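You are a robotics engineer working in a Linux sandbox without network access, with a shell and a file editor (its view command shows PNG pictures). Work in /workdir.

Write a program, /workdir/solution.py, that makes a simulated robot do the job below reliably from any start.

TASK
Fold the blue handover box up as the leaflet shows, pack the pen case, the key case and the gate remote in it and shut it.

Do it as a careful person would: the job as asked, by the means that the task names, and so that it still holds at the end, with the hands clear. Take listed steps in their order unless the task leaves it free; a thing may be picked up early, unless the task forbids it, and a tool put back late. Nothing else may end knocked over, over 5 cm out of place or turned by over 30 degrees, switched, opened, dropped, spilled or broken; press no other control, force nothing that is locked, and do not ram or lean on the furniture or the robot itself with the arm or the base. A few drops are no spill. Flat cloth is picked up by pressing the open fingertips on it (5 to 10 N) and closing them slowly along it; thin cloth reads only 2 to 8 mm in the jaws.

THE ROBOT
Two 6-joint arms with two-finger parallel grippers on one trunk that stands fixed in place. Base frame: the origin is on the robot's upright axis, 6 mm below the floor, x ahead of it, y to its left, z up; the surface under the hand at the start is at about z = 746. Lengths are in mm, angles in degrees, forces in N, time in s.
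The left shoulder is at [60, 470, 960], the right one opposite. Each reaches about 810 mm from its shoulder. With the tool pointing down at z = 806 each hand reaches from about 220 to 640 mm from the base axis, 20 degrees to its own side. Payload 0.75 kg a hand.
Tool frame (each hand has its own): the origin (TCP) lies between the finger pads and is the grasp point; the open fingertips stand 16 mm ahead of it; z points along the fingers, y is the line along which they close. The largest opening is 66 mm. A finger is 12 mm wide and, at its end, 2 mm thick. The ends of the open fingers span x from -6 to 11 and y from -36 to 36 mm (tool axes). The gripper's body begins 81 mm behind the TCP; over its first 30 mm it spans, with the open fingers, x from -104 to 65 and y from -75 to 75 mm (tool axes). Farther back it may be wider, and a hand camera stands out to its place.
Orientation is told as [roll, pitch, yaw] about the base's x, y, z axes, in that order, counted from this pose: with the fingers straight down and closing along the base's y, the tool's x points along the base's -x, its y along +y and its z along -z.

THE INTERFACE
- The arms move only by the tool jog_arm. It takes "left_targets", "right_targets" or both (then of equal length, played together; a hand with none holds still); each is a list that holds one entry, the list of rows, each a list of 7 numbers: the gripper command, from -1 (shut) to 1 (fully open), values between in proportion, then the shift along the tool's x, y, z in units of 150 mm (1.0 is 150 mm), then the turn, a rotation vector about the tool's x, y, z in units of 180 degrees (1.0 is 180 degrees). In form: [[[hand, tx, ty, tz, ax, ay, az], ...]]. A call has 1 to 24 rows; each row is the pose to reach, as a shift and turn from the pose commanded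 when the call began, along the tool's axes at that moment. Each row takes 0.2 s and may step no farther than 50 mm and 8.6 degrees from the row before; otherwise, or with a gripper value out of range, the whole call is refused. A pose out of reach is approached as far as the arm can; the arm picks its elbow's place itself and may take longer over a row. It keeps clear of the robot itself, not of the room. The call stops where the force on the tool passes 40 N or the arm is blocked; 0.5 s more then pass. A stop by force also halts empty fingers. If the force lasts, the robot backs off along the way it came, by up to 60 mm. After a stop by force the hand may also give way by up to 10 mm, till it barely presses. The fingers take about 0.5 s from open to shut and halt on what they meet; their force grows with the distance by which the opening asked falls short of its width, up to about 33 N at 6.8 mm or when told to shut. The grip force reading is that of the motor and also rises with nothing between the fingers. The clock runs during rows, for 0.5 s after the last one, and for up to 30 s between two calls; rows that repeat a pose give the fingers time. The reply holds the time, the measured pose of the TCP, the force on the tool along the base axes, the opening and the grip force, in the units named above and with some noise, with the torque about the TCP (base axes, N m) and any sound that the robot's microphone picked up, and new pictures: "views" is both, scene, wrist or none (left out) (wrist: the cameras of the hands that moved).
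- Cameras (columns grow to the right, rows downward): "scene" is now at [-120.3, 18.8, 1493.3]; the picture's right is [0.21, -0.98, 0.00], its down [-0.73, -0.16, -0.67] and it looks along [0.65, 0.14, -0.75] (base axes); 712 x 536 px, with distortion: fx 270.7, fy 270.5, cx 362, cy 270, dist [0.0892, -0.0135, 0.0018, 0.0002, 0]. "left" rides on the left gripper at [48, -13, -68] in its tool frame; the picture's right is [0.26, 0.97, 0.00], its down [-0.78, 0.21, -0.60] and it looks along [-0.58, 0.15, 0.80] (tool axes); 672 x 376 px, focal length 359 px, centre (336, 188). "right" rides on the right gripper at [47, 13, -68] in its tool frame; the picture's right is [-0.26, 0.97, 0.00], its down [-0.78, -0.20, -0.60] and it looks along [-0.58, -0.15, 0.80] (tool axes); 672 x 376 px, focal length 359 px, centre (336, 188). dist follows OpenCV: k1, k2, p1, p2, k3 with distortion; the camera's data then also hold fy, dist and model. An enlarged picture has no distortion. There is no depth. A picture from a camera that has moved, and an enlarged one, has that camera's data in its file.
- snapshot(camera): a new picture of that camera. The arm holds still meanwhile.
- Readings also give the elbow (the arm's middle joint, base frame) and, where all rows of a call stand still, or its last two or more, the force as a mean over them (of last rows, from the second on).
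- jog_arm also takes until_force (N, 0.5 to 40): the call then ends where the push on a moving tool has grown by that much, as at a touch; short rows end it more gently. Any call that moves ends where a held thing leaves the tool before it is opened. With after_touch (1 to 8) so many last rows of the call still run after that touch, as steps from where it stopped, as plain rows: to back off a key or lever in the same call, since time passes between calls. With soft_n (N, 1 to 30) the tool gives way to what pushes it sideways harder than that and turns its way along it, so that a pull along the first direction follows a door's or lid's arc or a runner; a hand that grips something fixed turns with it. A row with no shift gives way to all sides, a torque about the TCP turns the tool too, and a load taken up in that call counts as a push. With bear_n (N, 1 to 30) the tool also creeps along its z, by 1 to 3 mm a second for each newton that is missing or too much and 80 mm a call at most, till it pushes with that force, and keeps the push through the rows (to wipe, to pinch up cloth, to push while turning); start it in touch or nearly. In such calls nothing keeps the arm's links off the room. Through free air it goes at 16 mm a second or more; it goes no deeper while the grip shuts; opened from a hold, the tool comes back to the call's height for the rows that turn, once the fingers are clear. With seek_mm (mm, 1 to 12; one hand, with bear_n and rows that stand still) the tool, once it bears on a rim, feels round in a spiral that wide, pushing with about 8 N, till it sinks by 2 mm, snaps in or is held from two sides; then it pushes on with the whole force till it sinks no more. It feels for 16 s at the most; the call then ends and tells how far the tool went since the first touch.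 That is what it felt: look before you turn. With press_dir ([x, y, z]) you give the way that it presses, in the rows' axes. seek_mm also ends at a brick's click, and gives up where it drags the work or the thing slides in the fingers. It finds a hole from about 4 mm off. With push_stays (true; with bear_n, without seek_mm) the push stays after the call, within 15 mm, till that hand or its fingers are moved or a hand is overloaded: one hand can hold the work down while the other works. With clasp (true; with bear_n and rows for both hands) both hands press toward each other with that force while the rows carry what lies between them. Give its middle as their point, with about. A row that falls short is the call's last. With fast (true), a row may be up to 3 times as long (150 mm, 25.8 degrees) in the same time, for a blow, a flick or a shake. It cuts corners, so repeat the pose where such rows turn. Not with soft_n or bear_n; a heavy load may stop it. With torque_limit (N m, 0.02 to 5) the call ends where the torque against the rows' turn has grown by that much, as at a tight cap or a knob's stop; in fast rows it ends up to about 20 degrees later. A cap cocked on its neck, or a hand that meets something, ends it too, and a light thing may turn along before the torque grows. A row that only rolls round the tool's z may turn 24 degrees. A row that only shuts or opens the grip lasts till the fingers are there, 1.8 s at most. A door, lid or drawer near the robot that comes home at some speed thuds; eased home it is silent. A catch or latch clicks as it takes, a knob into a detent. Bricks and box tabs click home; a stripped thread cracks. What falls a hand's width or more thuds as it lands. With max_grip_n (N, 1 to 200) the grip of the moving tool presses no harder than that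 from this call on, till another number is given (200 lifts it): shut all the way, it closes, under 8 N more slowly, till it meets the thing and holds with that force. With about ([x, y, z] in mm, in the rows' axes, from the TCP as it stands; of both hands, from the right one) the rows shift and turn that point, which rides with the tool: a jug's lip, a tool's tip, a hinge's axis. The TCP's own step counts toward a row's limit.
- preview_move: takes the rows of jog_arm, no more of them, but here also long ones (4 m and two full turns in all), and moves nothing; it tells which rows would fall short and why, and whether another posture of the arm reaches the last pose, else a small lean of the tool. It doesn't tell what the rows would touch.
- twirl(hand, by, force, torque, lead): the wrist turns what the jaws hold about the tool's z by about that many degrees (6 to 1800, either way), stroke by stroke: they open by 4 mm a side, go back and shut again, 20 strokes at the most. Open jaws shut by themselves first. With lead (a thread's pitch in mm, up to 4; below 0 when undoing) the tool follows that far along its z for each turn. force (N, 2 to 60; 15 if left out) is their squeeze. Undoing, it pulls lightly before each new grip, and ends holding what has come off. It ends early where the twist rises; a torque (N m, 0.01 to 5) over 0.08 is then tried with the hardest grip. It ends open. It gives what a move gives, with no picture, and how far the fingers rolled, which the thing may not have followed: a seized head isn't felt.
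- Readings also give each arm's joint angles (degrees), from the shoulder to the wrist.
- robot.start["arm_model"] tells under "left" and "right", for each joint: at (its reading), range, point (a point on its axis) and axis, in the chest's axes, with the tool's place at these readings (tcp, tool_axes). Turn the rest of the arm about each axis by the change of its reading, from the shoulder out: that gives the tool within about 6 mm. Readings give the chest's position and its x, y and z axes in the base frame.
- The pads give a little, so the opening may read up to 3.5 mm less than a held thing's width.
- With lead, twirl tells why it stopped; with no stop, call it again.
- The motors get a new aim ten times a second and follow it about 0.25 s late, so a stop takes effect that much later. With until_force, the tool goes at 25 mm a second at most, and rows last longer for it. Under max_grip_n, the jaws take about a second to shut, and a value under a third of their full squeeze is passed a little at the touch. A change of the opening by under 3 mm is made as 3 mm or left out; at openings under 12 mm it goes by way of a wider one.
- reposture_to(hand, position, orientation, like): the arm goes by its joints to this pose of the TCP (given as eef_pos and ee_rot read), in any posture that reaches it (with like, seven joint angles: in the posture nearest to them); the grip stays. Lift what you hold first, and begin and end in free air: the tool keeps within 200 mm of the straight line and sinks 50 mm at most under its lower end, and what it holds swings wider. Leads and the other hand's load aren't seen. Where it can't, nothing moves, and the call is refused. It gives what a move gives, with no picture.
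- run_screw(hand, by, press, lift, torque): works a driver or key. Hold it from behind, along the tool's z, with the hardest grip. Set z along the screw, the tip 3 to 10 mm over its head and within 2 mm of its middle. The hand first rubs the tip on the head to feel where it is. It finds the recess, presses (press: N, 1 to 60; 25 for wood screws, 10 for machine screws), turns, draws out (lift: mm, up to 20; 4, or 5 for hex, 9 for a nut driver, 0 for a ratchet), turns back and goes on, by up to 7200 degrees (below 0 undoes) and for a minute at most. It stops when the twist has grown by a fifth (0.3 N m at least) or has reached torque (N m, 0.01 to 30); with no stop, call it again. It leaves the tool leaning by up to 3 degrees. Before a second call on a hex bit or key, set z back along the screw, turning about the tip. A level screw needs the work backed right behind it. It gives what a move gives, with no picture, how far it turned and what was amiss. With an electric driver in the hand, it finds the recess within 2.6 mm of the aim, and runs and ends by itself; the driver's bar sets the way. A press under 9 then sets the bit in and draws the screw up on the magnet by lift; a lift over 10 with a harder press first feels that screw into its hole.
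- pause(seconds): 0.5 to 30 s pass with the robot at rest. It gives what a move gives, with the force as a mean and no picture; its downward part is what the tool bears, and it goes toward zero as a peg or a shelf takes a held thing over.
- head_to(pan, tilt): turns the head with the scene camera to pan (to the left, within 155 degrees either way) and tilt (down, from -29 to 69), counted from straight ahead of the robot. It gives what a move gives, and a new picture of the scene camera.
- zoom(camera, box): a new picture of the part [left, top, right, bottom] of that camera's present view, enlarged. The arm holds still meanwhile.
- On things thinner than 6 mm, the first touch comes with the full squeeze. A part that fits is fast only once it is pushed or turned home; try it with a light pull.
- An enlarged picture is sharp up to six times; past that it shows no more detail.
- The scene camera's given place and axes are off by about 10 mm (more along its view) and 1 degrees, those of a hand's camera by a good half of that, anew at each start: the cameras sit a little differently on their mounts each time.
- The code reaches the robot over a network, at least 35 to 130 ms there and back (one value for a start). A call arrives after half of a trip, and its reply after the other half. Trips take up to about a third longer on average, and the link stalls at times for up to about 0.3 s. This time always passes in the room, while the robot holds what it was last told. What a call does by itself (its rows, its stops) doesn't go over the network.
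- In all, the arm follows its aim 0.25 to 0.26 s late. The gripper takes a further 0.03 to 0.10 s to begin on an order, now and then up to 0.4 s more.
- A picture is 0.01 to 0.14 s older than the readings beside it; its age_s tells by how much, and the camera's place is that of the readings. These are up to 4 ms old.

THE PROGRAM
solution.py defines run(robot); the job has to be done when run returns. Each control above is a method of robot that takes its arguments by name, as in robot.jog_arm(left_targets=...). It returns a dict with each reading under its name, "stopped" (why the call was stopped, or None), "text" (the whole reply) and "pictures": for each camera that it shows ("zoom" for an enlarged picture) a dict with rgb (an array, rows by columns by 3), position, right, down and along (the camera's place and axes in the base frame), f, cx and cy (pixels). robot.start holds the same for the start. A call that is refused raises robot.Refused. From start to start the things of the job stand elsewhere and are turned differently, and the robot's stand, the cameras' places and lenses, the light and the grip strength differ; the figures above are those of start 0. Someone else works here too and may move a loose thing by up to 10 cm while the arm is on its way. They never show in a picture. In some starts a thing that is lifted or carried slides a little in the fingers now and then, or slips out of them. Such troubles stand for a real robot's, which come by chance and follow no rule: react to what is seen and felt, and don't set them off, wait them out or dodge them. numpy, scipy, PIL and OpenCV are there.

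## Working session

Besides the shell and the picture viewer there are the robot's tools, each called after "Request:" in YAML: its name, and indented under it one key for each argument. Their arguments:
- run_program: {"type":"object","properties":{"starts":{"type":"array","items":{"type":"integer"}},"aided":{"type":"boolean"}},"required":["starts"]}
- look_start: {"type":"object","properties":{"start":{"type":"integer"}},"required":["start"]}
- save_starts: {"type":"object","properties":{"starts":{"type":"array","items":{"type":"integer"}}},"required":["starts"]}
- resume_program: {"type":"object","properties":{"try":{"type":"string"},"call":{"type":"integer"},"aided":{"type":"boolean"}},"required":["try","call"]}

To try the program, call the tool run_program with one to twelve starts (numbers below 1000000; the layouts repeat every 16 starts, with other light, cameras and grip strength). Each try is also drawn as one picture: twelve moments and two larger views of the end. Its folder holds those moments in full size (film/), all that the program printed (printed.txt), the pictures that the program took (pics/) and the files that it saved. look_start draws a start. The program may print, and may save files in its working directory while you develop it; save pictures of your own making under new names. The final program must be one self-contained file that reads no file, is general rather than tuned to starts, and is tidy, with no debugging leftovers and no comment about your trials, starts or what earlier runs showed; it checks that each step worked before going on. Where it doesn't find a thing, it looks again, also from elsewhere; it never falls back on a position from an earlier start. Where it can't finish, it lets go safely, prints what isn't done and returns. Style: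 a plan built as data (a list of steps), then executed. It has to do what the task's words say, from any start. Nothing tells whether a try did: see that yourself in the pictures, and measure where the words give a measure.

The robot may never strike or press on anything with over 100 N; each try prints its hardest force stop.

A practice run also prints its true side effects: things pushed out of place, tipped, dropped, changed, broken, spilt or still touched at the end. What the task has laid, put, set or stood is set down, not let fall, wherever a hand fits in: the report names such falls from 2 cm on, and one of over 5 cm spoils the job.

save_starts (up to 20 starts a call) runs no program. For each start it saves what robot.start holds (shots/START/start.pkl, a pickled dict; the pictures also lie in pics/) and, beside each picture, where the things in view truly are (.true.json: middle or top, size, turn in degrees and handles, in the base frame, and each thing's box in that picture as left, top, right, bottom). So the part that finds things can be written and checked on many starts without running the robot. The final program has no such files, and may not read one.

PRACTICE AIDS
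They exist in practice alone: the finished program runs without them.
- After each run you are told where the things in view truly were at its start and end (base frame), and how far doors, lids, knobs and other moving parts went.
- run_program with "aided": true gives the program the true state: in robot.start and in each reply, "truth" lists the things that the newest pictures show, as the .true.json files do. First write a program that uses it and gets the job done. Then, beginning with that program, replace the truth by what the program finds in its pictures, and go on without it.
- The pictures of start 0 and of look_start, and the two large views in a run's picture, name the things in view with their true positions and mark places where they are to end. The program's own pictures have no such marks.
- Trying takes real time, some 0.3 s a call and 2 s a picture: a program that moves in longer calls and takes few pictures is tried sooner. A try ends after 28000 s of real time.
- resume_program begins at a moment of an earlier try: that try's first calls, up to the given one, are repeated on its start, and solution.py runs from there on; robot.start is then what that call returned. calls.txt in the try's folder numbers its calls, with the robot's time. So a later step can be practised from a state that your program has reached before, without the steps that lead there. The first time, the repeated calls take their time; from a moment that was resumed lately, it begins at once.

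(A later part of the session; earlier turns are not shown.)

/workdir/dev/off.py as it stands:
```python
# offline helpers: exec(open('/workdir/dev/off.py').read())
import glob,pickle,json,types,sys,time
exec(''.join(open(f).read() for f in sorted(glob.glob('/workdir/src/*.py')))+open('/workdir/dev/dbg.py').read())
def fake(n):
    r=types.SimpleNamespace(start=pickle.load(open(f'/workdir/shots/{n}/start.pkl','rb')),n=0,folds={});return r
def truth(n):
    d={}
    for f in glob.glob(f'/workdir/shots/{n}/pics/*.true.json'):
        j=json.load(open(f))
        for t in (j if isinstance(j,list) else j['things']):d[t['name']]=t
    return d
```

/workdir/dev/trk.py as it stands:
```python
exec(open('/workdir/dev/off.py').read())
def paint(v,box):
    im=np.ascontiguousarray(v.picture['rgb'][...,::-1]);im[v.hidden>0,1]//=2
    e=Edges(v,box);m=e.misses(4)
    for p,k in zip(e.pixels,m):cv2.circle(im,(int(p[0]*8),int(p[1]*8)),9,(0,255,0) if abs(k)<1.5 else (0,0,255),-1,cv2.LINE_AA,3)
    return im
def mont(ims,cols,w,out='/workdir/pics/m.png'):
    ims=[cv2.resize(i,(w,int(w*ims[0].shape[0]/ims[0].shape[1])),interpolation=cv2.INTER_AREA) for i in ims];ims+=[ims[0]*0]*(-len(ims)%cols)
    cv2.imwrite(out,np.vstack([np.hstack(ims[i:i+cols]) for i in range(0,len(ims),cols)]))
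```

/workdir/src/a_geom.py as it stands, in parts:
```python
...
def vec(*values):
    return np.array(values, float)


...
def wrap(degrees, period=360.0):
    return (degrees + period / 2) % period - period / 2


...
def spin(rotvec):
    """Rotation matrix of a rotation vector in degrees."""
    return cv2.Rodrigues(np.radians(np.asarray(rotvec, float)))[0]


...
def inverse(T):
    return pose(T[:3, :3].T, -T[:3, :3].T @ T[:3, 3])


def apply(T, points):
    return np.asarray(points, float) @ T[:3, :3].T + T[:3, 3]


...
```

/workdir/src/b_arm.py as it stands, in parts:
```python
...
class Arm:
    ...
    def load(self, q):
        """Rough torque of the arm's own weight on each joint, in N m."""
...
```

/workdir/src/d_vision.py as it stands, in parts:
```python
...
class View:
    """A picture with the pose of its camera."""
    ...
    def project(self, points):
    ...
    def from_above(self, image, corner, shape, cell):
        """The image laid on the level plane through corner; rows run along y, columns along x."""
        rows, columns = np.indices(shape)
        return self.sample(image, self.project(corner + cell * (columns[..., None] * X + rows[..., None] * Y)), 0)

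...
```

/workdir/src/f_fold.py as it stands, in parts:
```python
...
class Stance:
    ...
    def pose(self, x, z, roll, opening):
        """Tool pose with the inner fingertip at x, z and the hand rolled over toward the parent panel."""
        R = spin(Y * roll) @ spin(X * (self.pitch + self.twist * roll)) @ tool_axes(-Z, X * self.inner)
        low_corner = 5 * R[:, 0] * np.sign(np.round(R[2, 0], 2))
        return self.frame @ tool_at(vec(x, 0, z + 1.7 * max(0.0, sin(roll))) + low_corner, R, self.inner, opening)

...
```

```bash
cd /workdir
python3 - <<'E'
exec(open('/workdir/dev/trk.py').read())
ims=[]
for n in range(12):
    d=pickle.load(open(f'runs/082_start{n}/scene.pkl','rb'));v=View(d['w'],d['T']);th=d['things'];b=th['blue handover box']
    W=d['box']@inverse(pose(spin(Z*b['yaw']),b['centre']))
    corner=vec(150,-560,d['table']);im=v.from_above(v.rgb,corner,(460,250),3).astype(np.uint8)[...,::-1].copy()
    for k in('handover box leaflet','handover goods tray'):
        t=th[k];T=W@pose(spin(Z*t['yaw']),t['centre']);P=apply(T,np.array([(1,1,0),(1,-1,0),(-1,-1,0),(-1,1,0)])*t['size']/2)
        cv2.polylines(im,[((P-corner)[:,:2]/3).astype(np.int32)],1,(0,0,255),1)
    if n<3:print(th['handover box leaflet'],d['w']['f'])
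    ims.append(np.ascontiguousarray(im.transpose(1,0,2)[::-1,::-1]))
mont(ims,3,460);print([k for k in th if 'blue' not in k],th['handover goods tray'],th['pen case'])
E
```

```text
Traceback (most recent call last):
  File "<stdin>", line 8, in <module>
KeyError: 'handover box leaflet'
```

View /workdir/pics/m.png

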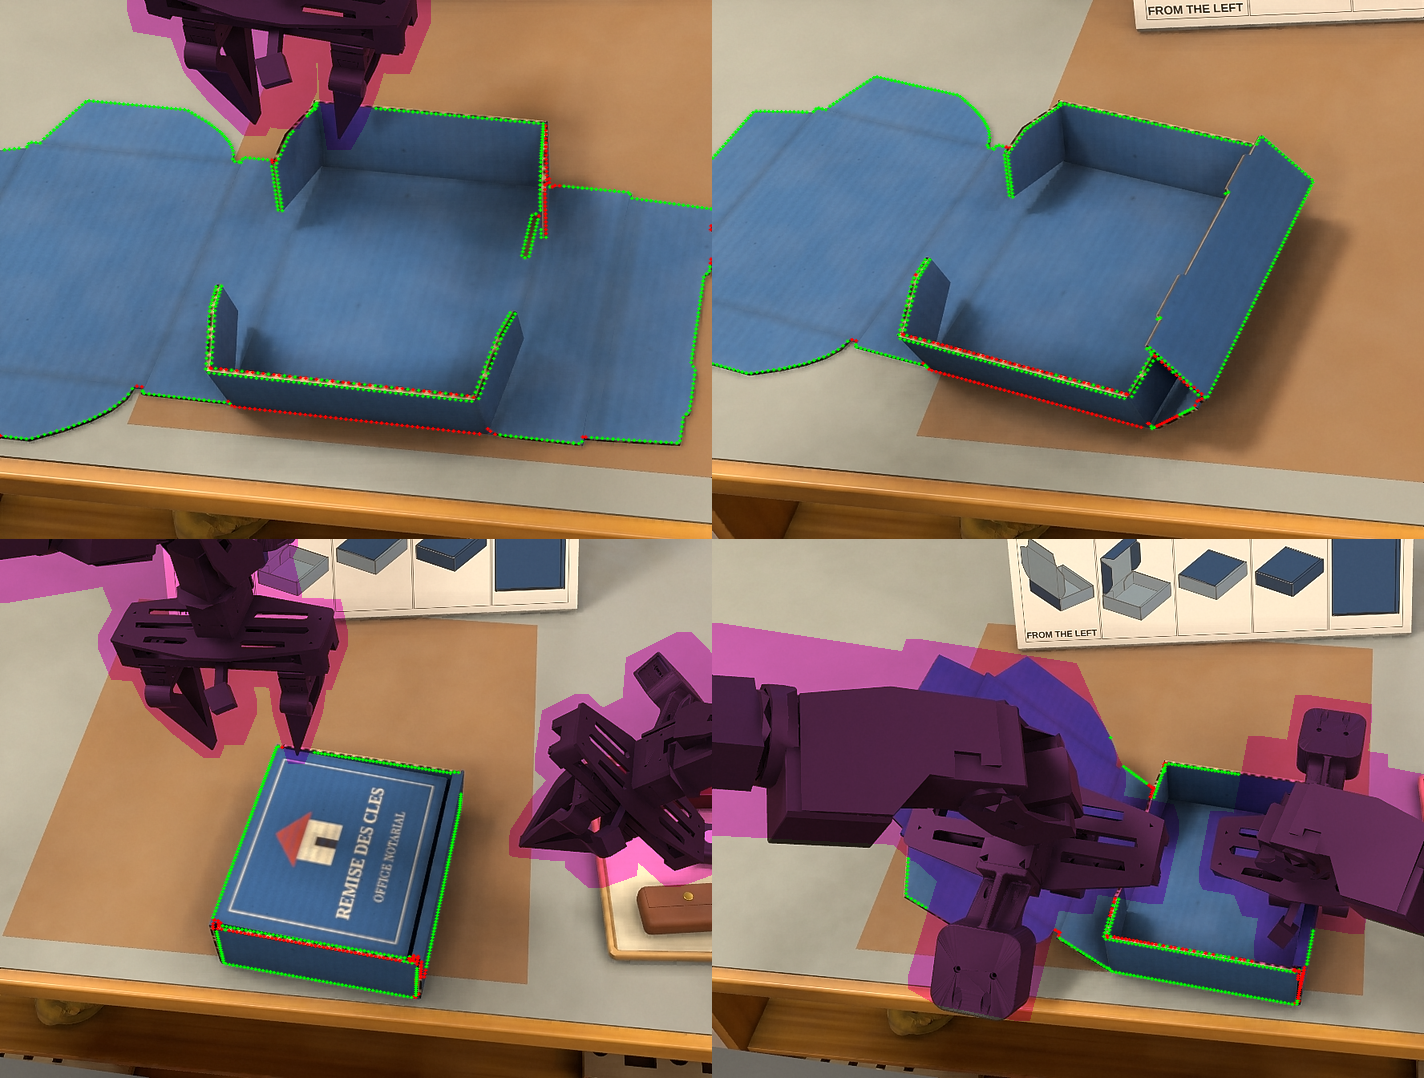

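```bash
cd /workdir && rm pics/m.png; python3 - <<'E'
exec(open('/workdir/dev/trk.py').read())
ims=[]
for n in range(12):
    d=pickle.load(open(f'runs/082_start{n}/scene.pkl','rb'));v=View(d['w'],d['T']);th={**truth(n),**d['things']};b=th['blue handover box']
    W=d['box']@inverse(pose(spin(Z*b['yaw']),b['centre']))
    corner=vec(150,-560,d['table']);im=v.from_above(v.rgb,corner,(460,250),3).astype(np.uint8)[...,::-1].copy()
    for k in('handover box leaflet','handover goods tray'):
        if k not in th:continue
        t=th[k];T=W@pose(spin(Z*t['yaw']),t['centre']);P=apply(T,np.array([(1,1,0),(1,-1,0),(-1,-1,0),(-1,1,0)])*t['size']/2)
        cv2.polylines(im,[((P-corner)[:,:2]/3).astype(np.int32)],1,(0,0,255),1)
        if 'leaf' in k:print(n,t)
    ims.append(np.ascontiguousarray(im.transpose(1,0,2)[::-1,::-1]))
mont(ims,3,460);print([k for k in th if 'blue' not in k],th['handover goods tray'],th['pen case'])
E
```

```text
['pen case', 'key case', 'gate remote', 'handover goods tray'] {'name': 'handover goods tray', 'centre': [470.0, -257.0, 738.0], 'size': [180.0, 210.0, 10.0], 'yaw': -78.0, 'tilt': 0, 'foot_top_z': [733.0, 743.0]} {'name': 'pen case', 'centre': [532.0, -244.0, 748.0], 'size': [135.0, 36.0, 20.0], 'yaw': -76.0, 'tilt': 0, 'foot_top_z': [738.0, 758.0]}
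```

View /workdir/pics/m.png

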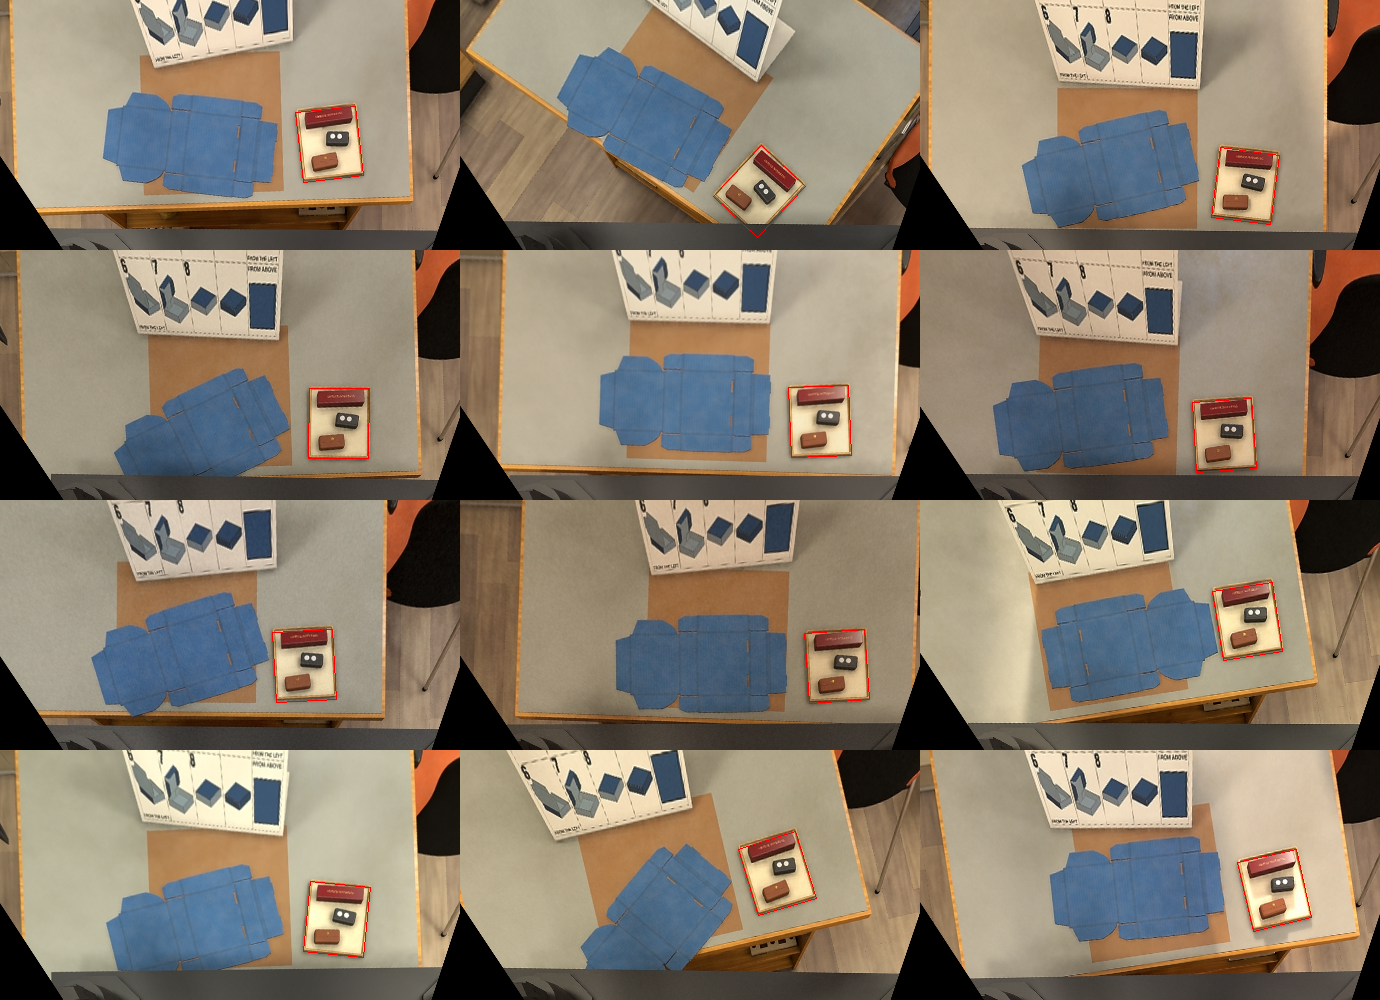

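```bash
cd /workdir && rm pics/m.png; python3 - <<'E'
exec(open('/workdir/dev/trk.py').read())
ims=[]
for n in range(12):
    d=pickle.load(open(f'runs/082_start{n}/scene.pkl','rb'));v=View(d['w'],d['T']);th=d['things'];b=th['blue handover box']
    W=d['box']@inverse(pose(spin(Z*b['yaw']),b['centre']))
    ch=v.from_above(v.rgb,vec(280,-350,d['table']),(200,90),5).reshape(-1,3);sat=np.ptp(ch,axis=1)/(ch.max(1)+1);wb=np.median(ch[(sat<.3)&(ch.max(1)>80)],0)
    z=View(d['z'],d['T']);hsv=cv2.cvtColor(cv2.GaussianBlur(z.rgb,(0,0),1)/wb,cv2.COLOR_RGB2HSV);hsv[...,0]=wrap(hsv[...,0]);s=''
    for k in('pen case','key case','gate remote'):
        t=th[k];T=W@pose(spin(Z*t['yaw']),t['centre']);P=apply(T,(np.random.rand(500,3)-.5)*t['size']*.9);p=z.project(P).astype(int);x=hsv[p[:,1],p[:,0]]*(1,100,100)
        s+=' | '+' '.join('%d/%d/%d'%tuple(c) for c in np.percentile(x,(12,50,88),axis=0).T)
    h=cv2.cvtColor((ch/wb)[None],cv2.COLOR_RGB2HSV)[0];m=h[(h[:,0]>18)&(h[:,0]<45)&(h[:,1]>.3)]
    print(n,wb,s,'mat',np.median(m,0)*(1,100,100))
    if n in(0,5,7,9,10,11):ims.append(d['z']['rgb'][...,::-1])
mont(ims,3,460)
E
```

```text
0 [184.1 175.  155.1]  | -4/-4/7 51/59/68 45/73/78 | 15/16/20 50/52/62 63/84/86 | -120/-113/31 5/7/14 31/44/98 mat [27.1 42.  98.1]
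1 [163.2 157.8 138.2]  | -3/-2/7 50/72/73 54/76/85 | 15/16/21 50/52/63 58/81/86 | -124/-114/29 4/6/13 34/41/139 mat [27.6 42.7 96.8]
2 [177.7 163.  139.1]  | -3/-2/9 53/58/69 42/71/75 | 16/17/21 53/55/65 54/79/82 | -124/-113/30 4/6/15 30/41/133 mat [27.3 43.4 97.9]
3 [160.8 151.6 131.2]  | -4/-2/6 40/51/63 76/80/87 | 15/16/18 51/53/57 74/83/85 | -123/-111/-35 4/5/7 38/48/136 mat [27.1 42.9 96. ]
4 [188.5 176.1 151.9]  | -5/-3/9 27/43/56 49/82/98 | 16/17/19 49/51/61 65/81/83 | -130/-105/8 4/5/10 34/55/130 mat [27.8 41.4 93.5]
5 [153.7 139.1 120.8]  | -3/-2/9 52/66/68 55/76/86 | 15/16/19 50/52/58 78/86/88 | -128/-118/18 3/8/14 35/44/125 mat [26.3 44.  93.8]
6 [164.5 158.1 141.6]  | -3/-2/8 50/63/69 47/75/80 | 15/16/20 51/53/63 57/83/86 | -129/-115/31 4/6/13 31/44/140 mat [26.8 42.5 94. ]
7 [152.5 137.1 111.9]  | -15/-4/5 21/39/54 71/86/105 | 15/16/18 50/53/56 73/83/86 | -126/-109/11 4/6/8 36/52/124 mat [27.1 43.4 99.4]
8 [180.6 172.1 146.8]  | -5/-3/8 31/49/58 46/79/94 | 15/16/21 47/50/62 63/86/87 | -133/-125/27 2/6/14 33/53/89 mat [26.4 44.1 92.2]
9 [190.2 186.  160.9]  | -3/-3/7 47/56/66 75/79/86 | 15/16/19 50/53/56 76/82/83 | -129/-121/-69 4/6/9 39/48/131 mat [27.1 42.2 96.2]
10 [177.2 165.5 136.6]  | -6/-3/7 40/53/63 49/77/89 | 15/16/20 49/53/61 67/86/88 | -127/-117/29 4/7/14 32/49/132 mat [27.3 43.1 98.5]
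11 [185.4 173.3 150.4]  | -11/-4/6 23/44/56 47/96/118 | 15/16/19 52/54/63 67/98/102 | -138/-100/5 4/6/16 36/55/135 mat [26.1 41.9 91.7]
```

View /workdir/pics/m.png

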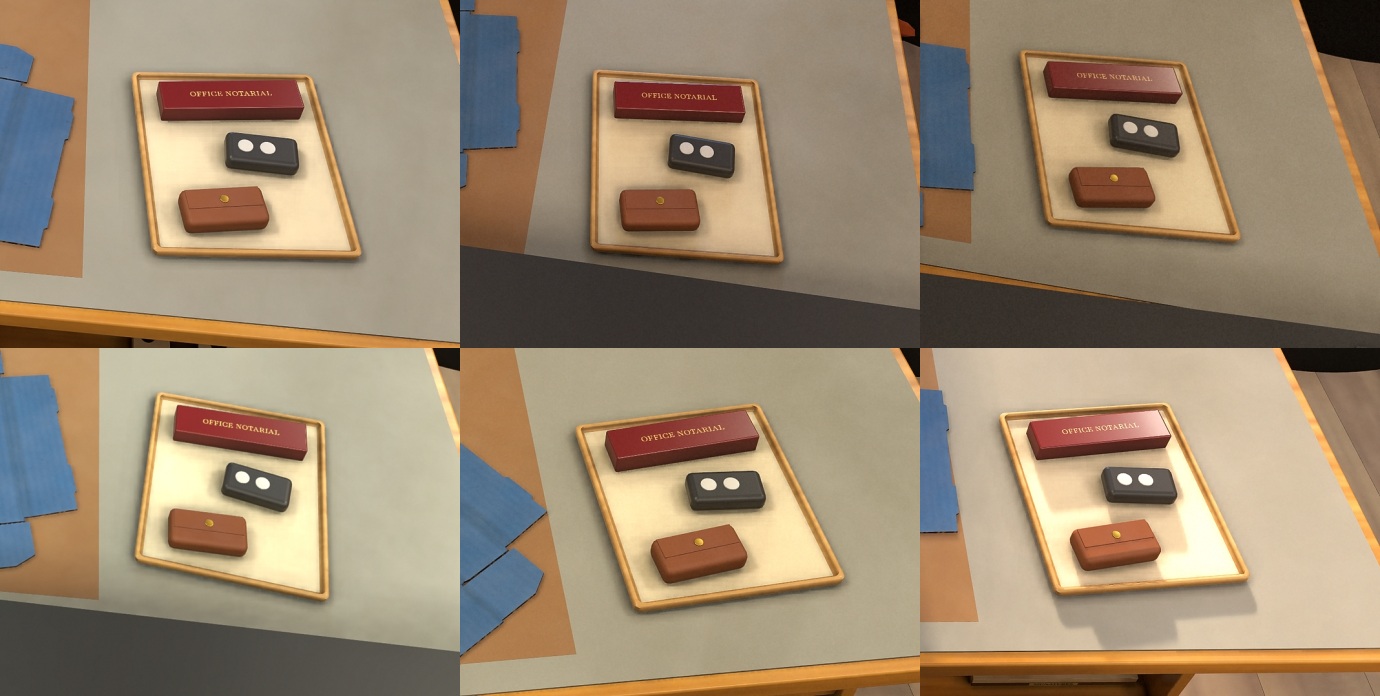

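```bash
cd /workdir && ls runs/040_start0 | head -20; for r in 040 042 065 068; do f=$(ls runs/${r}_start0/*.py 2>/dev/null | head -1); [ -n "$f" ] && { echo "## $r"; sed -n '/^@experiment/,$p' $f; }; done; cut -c1-170 runs/040_start0/log.txt | grep -v settle | tail -42
```

```text
calls.txt
film
film.png
log.txt
my
pics
printed.txt
servo.pkl
solution.py
state_sides.pkl
## 040
@experiment
def run(robot):
  cell=load(robot,'036_start0/state_moved.pkl');a,b=cell.left,cell.right;arm=a
  for name,al in ((('side',1),0),(('side',-1),0)):
    for k in range(7):
      sync(cell);rest=cell.box.folds[name]
      stance=Stance(crease_frame(cell.box,name,al),0,-name[1])
      if rest>32:break
      pinch_up(cell,arm,stance,SIDE_H,rest)
    else: return
    crease_over(cell,arm,stance,SIDE_H,rest,48)
    sync(cell);note(cell,'done',arm,0,'s')
  cell.park(arm);sync(cell);note(cell,'sides',arm,0,'sl')
  save(cell,'sides')
## 042
@experiment
def run(robot):
  cell=load(robot,'040_start0/state_sides.pkl');a,b=cell.left,cell.right;arm=a
  sync(cell);name=('side',-1)
  st=Stance(crease_frame(cell.box,name,0),0,1)
  crease_over(cell,arm,st,SIDE_H,cell.box.folds[name],49)
  for name in (('back ear',-1),('front ear',-1),('front ear',1),('back ear',1)):
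    for k in range(4):
      sync(cell)
      if cell.box.folds[name]>76:break
      t=time.time();sweep_ear(cell,arm,name)
    note(cell,'done',arm,0,'s')
  cell.park(arm);sync(cell);note(cell,'ears',arm,0,'sl')
  save(cell,'ears')
## 065
@experiment
def run(robot):
  cell=load(robot,'064_start0/state_p.pkl');a,b=cell.left,cell.right;robot.tr()
  arm=b
  T=arm.tool;ax=T[:3,1]
  for rep in range(2):
    U=shift(Z*20)@T;P=apply(U,TIP)
    arm.move(U,22);arm.settle(2);arm.jaws(0,4);U=arm.tool;P=arm.tip();fti(cell,'grip',arm)
    arm.follow([Goal(shift(-Z*1.2*i)@about(P,ax,d)@U,0,-Z*20) for i,d in enumerate((0,0,8,-8,8,-8,8,-8,8,-8,0))]);fti(cell,f'wig',arm)
    arm.follow([Goal(arm.tool,0)]*3);arm.jaws(22,3);fti(cell,'open',arm)
  arm.move(arm.target@shift(-Z*65));sync(cell);save(cell,'q')
  st=Stance(crease_frame(cell.box,'front',-20),-35,1)
  arm.move(st.pose(7,62,0,0),0);arm.settle(1)
  for p in(8,16,24):
    arm.follow(st.path((7,54,0,0,p),(7,53.5,0,0,p))*3);fti(cell,f'p{p}',arm)
  arm.hold(4);fti(cell,'held',arm)
  arm.move(st.pose(7,62,0,0),0);fti(cell,'off',arm);save(cell,'r')
## 068
@experiment
def run(robot):
  cell=load(robot,'065_start0/state_r.pkl');a,b=cell.left,cell.right;robot.tr()
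  a.follow([Goal(a.tool,0,-Z*20)]*2+[Goal(a.tool,0,-Z*8)]*2+[Goal(a.tool,0)]*2);note(cell,'unload',a);a.move(shift(Z*80)@a.target,pace=5);sync(cell)
  b.move(shift(vec(-40,-120,60))@b.target,pace=20);cell.park(b)
  for s in(-1,1):
    for rep in range(2):
      if cell.box.folds['back ear',s]<89:sweep_ear(cell,a,('back ear',s),152);sync(cell)
  save(cell,'s')
  if min(cell.box.folds['back ear',s] for s in(-1,1))<86:return
  K=[(7.5+10,62,0,28,0),(7.5+10,14,0,28,0)]
  sb=pick(b,crease_frame(cell.box,'front',-10),K,(-25,-35),(1,))
  b.swing(sb.pose(*K[0][:4]),28,cell.table+90);b.settle(2);b.follow(sb.path(*K));b.jaws(0,4,max_grip_n=200);sync(cell)
  low=b.target
  save(cell,'t')
  def arc(F,r=222):return outer(-r*cos(F),max(6,r*sin(F)),-45,66)
  def on(F,r,roll,w,p=0):return (-r*cos(F)+w/2*sin(F),r*sin(F)+w/2*cos(F),roll,w,p)
  K=[outer(-256,6,-45,66),arc(0,225),arc(5),*[arc(F) for F in range(20,91,10)]]
  K2=[K[-1],arc(75),arc(60),on(48,220,-42,50),on(42,197,-48,24),on(42,197,-48,0),on(30,197,-35,0),on(15,196,-20,0),on(0,195,0,0,5),on(0,195,0,0,12),on(0,195,46,0,10)]
  sa=pick(a,crease_frame(cell.box,'back',0),K+K2,(0,10,-10,20,-20))
  a.swing(sa.pose(*K[0][:4]),66,cell.table+100);a.settle(2)
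  b.move(shift(Z*20)@about(b.tip(),cell.box.T[:3,0],2)@low,pace=5,turn=1);note(cell,'lifted',b)
  a.follow(sa.path(*K[:3]));note(cell,'under',a,-sa.inner)
  b.follow([Goal(low,0,-Z*12)],pace=4,turn=1);note(cell,'lowered',b)
  for k in(2,5,8):
    a.follow(sa.path(*K[k:k+4])[::2]);note(cell,f'arc{k}',a,-sa.inner)
    if robot.folds['lid']>20:return
  save(cell,'u')
  for i,(k0,k1) in enumerate(zip(K2,K2[1:])):
    a.follow(sa.path(k0,k1),max_grip_n=200)
    if i>0:note(cell,f'k{np.round(k1[:4])}',a,sa.inner)
  a.hold(12);note(cell,'held',a,sa.inner,'sl')
  a.follow(sa.path(K2[-1],(-195,0,0,5,3),(-195,0,-3,23,0),(-188,12,-3,27,0),(-175,110,-3,40,0)));sync(cell);save(cell,'v')
[97 221s] pressed -0.3 aim [88.5  0.   1.5] tip [88.9  1.1  2.5] F [-4.7  1.3 22.2] w 49.5 1.7 box[398, 276, 748],-1,t0 R=48.7 F=0.3
[98 225s] shut aim [88.   0.   2.5] tip [94.5  0.9  2.6] F [ 8.1 -2.9 14.3] w 2.0 32.9 box[398, 275, 748],-1,t0 R=89.3
[100 238s] over 48.4 aim [88.3  0.   3. ] tip [90.9  2.1  2.8] F [-1.5  1.7 16.6] w 2.0 32.7 box[398, 275, 748],0,t0 L=0.5 R=135.6 RF=-2.4 RB=-2.4
[104] sync box[396, 275, 748],-1,t0 L=0.5 R=80.1 RF=-1.2 RB=-1.2
[105 247s] done aim [100.5   0.3  73.7] tip [101.2   1.   70.3] F [ 0.  -0.4 -4. ] w 28.4 0.1 box[396, 275, 748],-1,t0 L=0.5 R=80.1 RF=-1.2 RB=-1.2
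[106] sync box[396, 275, 748],-1,t0 L=0.5 R=80.1 RF=-1.2 RB=-1.2
[108 254s] pressed -2.3 aim [-89.2  -0.    1.5] tip [-89.6   0.7   2. ] F [-0.   0.9 24.1] w 63.4 0.0 box[396, 275, 748],-1,t0 L=0.5 R=80.1 RF=-1.2 LB=0.5 RB~-1.2
[109 256s] pinched -2.0 aim [-90.1  -0.    2. ] tip [-91.6   1.3   2.1] F [-4.6  3.8 33. ] w 53.5 12.7 box[395, 275, 748],-1,t0 L=0.7 R=80.1 RF=-1.2 LB=0.5 RB~-1.2
[110 260s] rolled 14.5 aim [-89.5  -0.    2.6] tip [-91.4   0.8   2.4] F [-10.6   1.1  29.2] w 52.5 14.5 box[395, 274, 748],-1,t0 L=18.1 R=80.1 RF=-1.2 LB=0.5 RB=-1.2
[111 269s] held 14.5 aim [-89.5  -0.    2.6] tip [-91.    0.8   2.2] F [-8.9  2.  29. ] w 52.5 14.2 box[396, 274, 748],-1,t0 L=18.0 R=80.1 RF=-1.2 LB=0.5 RB=-1.2
  TXT 112 stopped in row 2 (left hand): the force on the tool passed its limit at 54 N (the readings are from after the stop); the commanded pose is now the measured one
[113] sync box[396, 274, 748],-1,t0 L=5.2 R=80.0 RF=-1.2 LB=0.5 RB~-1.2
[119 278s] pressed -1.8 aim [-88.7  -0.    1.5] tip [-89.6   1.4   2. ] F [-3.3  4.  36. ] w 63.7 0.0 box[398, 274, 748],-1,t0 L=5.2 R=80.0 RF=-1.2 LB=0.5 RB~-1.2
  TXT 120 stopped in row 7 (left hand): the force on the tool passed its limit at 59 N (the readings are from after the stop); the commanded pose is now the measured one
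[120 281s] pinched -1.8 aim [-90.3   0.9   2.2] tip [-90.3   0.9   2.2] F [-1.3  0.5  6. ] w 55.1 0.1 box[398, 274, 748],-1,t0 L=5.3 R=79.9 RF=-1.2 LB=0.5 RB~-1.2
[121 286s] rolled 23.8 aim [-92.1   0.    4.2] tip [-90.5  -0.2   3. ] F [-8.8  0.2 18.9] w 48.2 5.0 box[399, 273, 748],-1,t0 L=30.7 R=79.9 RF=-1.2 LB=0.5 RB=-1.2
[122 291s] held 24.0 aim [-92.1   0.    4.2] tip [-90.    0.    2.9] F [-8.2  1.  17.5] w 48.2 5.5 box[400, 273, 748],-2,t0 L=30.8 R=79.9 RF=-1.2 LB=0.5 RB=-1.2
[124] sync box[405, 273, 748],-1,t0 L=14.2 R=79.9 RF=-1.2 LB=0.5 RB~-1.2
[128 300s] pressed 0.0 aim [-89.7  -0.    1.5] tip [-89.4   0.9   2.1] F [-0.3  0.4 23.8] w 59.7 0.0 box[405, 273, 748],-1,t0 L=14.2 R=79.9 RF=-1.2 LB=0.5 RB~-1.2
[129 302s] pinched 0.3 aim [-89.   -0.    2.1] tip [-91.2   1.2   2.1] F [-5.8  3.3 33.7] w 53.1 12.8 box[403, 273, 748],-1,t0 L=14.4 R=79.9 RF=-1.2 LB=0.5 RB~-1.2
[130 306s] rolled 43.1 aim [-91.2   0.    5.5] tip [-93.7  -0.2   3.6] F [-11.3  -0.5  22.3] w 46.9 10.0 box[404, 273, 748],-1,t0 L=57.4 R=79.8 RF=-1.1 LB=0.5 RB=-1.2
[131 310s] held 43.1 aim [-91.2   0.    5.5] tip [-93.6  -0.2   3.6] F [-8.2 -1.8 20.9] w 46.9 10.2 box[405, 273, 748],-1,t0 L=57.5 R=79.8 RF=-1.1 LB=0.5 RB=-1.2
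[133] sync box[409, 273, 748],-1,t0 L=22.9 R=79.7 RF=-1.1 LB=0.5 RB~-1.2
[136 319s] pressed -0.2 aim [-88.8  -0.    1.5] tip [-86.1  -1.3   2.2] F [ 0.7 -1.6 21.6] w 58.4 0.1 box[409, 273, 748],0,t0 L=22.9 R=79.7 RF=-1.1 LB=0.5 RB~-1.2
[137 321s] pinched 0.4 aim [-88.   -0.    2.2] tip [-87.9  -0.8   2.1] F [-4.1  2.7 31.7] w 52.1 12.4 box[407, 273, 748],-1,t0 L=23.3 R=79.7 RF=-1.1 LB=0.5 RB=-1.2
[138 325s] rolled 42.8 aim [-92.3   0.    6.6] tip [-92.6  -1.4   3.7] F [-9.9 -3.3 19.3] w 42.9 8.3 box[409, 274, 748],-1,t0 L=67.7 R=79.7 RF=-1.1 LB=0.5 RB=-1.2
[139 328s] held 42.9 aim [-92.4   0.    6.7] tip [-92.4  -1.2   3.8] F [-10.2  -0.8  18.7] w 42.6 8.0 box[409, 274, 748],-1,t0 L=67.8 R=79.7 RF=-1.1 LB=0.5 RB=-1.2
[141] sync box[415, 274, 748],0,t0 L=29.1 R=79.6 RF=-1.1 LB=0.5 RB~-1.2
[143 338s] pressed -0.2 aim [-88.7  -0.    1.5] tip [-86.   -1.5   2.3] F [-1.7  0.4 20.1] w 55.8 0.1 box[416, 274, 748],0,t0 L=29.1 R=79.6 RF=-1.1 LB=0.5 RB~-1.2
[144 340s] pinched 0.3 aim [-91.1  -0.    2.3] tip [-88.8  -0.9   2.2] F [-0.4  1.3 27.4] w 42.9 4.5 box[413, 274, 748],0,t0 L=41.5 R=79.6 RF=-1.1 LB=0.5 RB=-1.2
[145 343s] rolled 42.1 aim [-91.3   0.    5.6] tip [-88.4  -1.4   3.5] F [-6.4 -2.8 18.5] w 36.6 0.0 box[413, 274, 748],0,t0 L=88.9 R=79.6 RF=-1.1 LB=0.5 RB=-1.2
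[146 347s] held 42.2 aim [-91.3   0.    5.6] tip [-88.3  -1.3   3.5] F [-6.4 -1.9 18.5] w 36.6 0.1 box[413, 275, 748],0,t0 L=88.9 R=79.6 RF=-1.1 LB=0.5 RB=-1.2
[148] sync box[420, 274, 748],0,t0 L=49.1 R=79.5 RF=-1.1 LB=0.5 RB~-1.2
[151 357s] pressed -0.2 aim [-89.2  -0.    1.5] tip [-87.3  -0.5   2.2] F [-0.4 -0.3 20.6] w 47.9 0.1 box[420, 274, 748],0,t0 L=49.1 R=79.5 RF=-1.1 LB=0.5 RB=-1.2
  TXT 152 stopped in row 17 (left hand): the force on the tool passed its limit at 40 N (the readings are from after the stop); the commanded pose is now the measured one
[152 361s] shut aim [-94.3   0.2   2.3] tip [-94.3   0.2   2.3] F [-0.8  1.5  6.9] w 2.0 32.8 box[418, 274, 748],0,t0 L=89.1 R=79.4 RF=-1.1 LB=0.5 RB=-1.2
[154 374s] over 45.3 aim [-88.1   0.    2.5] tip [-79.7   0.    4.7] F [ 0.3 -0.2  7.9] w 2.6 32.9 box[431, 275, 749],0,t0 L=127.7 R=79.0 RF=-1.0 LB=0.5 RB=-1.1
[158] sync box[428, 274, 748],1,t0 L=74.4 R=78.9 RF=-1.0 LB=0.5 RB=-1.1
[159 383s] done aim [-107.1    1.8   73.5] tip [-103.6    0.    77. ] F [ 0.6  0.1 -3.4] w 28.4 0.0 box[428, 274, 748],1,t0 L=74.4 R=78.9 RF=-1.0 LB=0.5 RB=-1.1
[162] sync box[428, 274, 748],1,t0 L=74.4 R~78.9 RF~-1.0 LB=0.5 RB=-1.1 RW=0.4
[163 389s] sides aim [-113.8  270.7  299.3] tip [-114.9  270.9  301.3] F [3.2 0.2 1.1] w 66.0 0.1 box[428, 274, 748],1,t0 L=74.4 R~78.9 RF~-1.0 LB=0.5 RB=-1.1 RW=0.4
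SAVED sides at call 163
```

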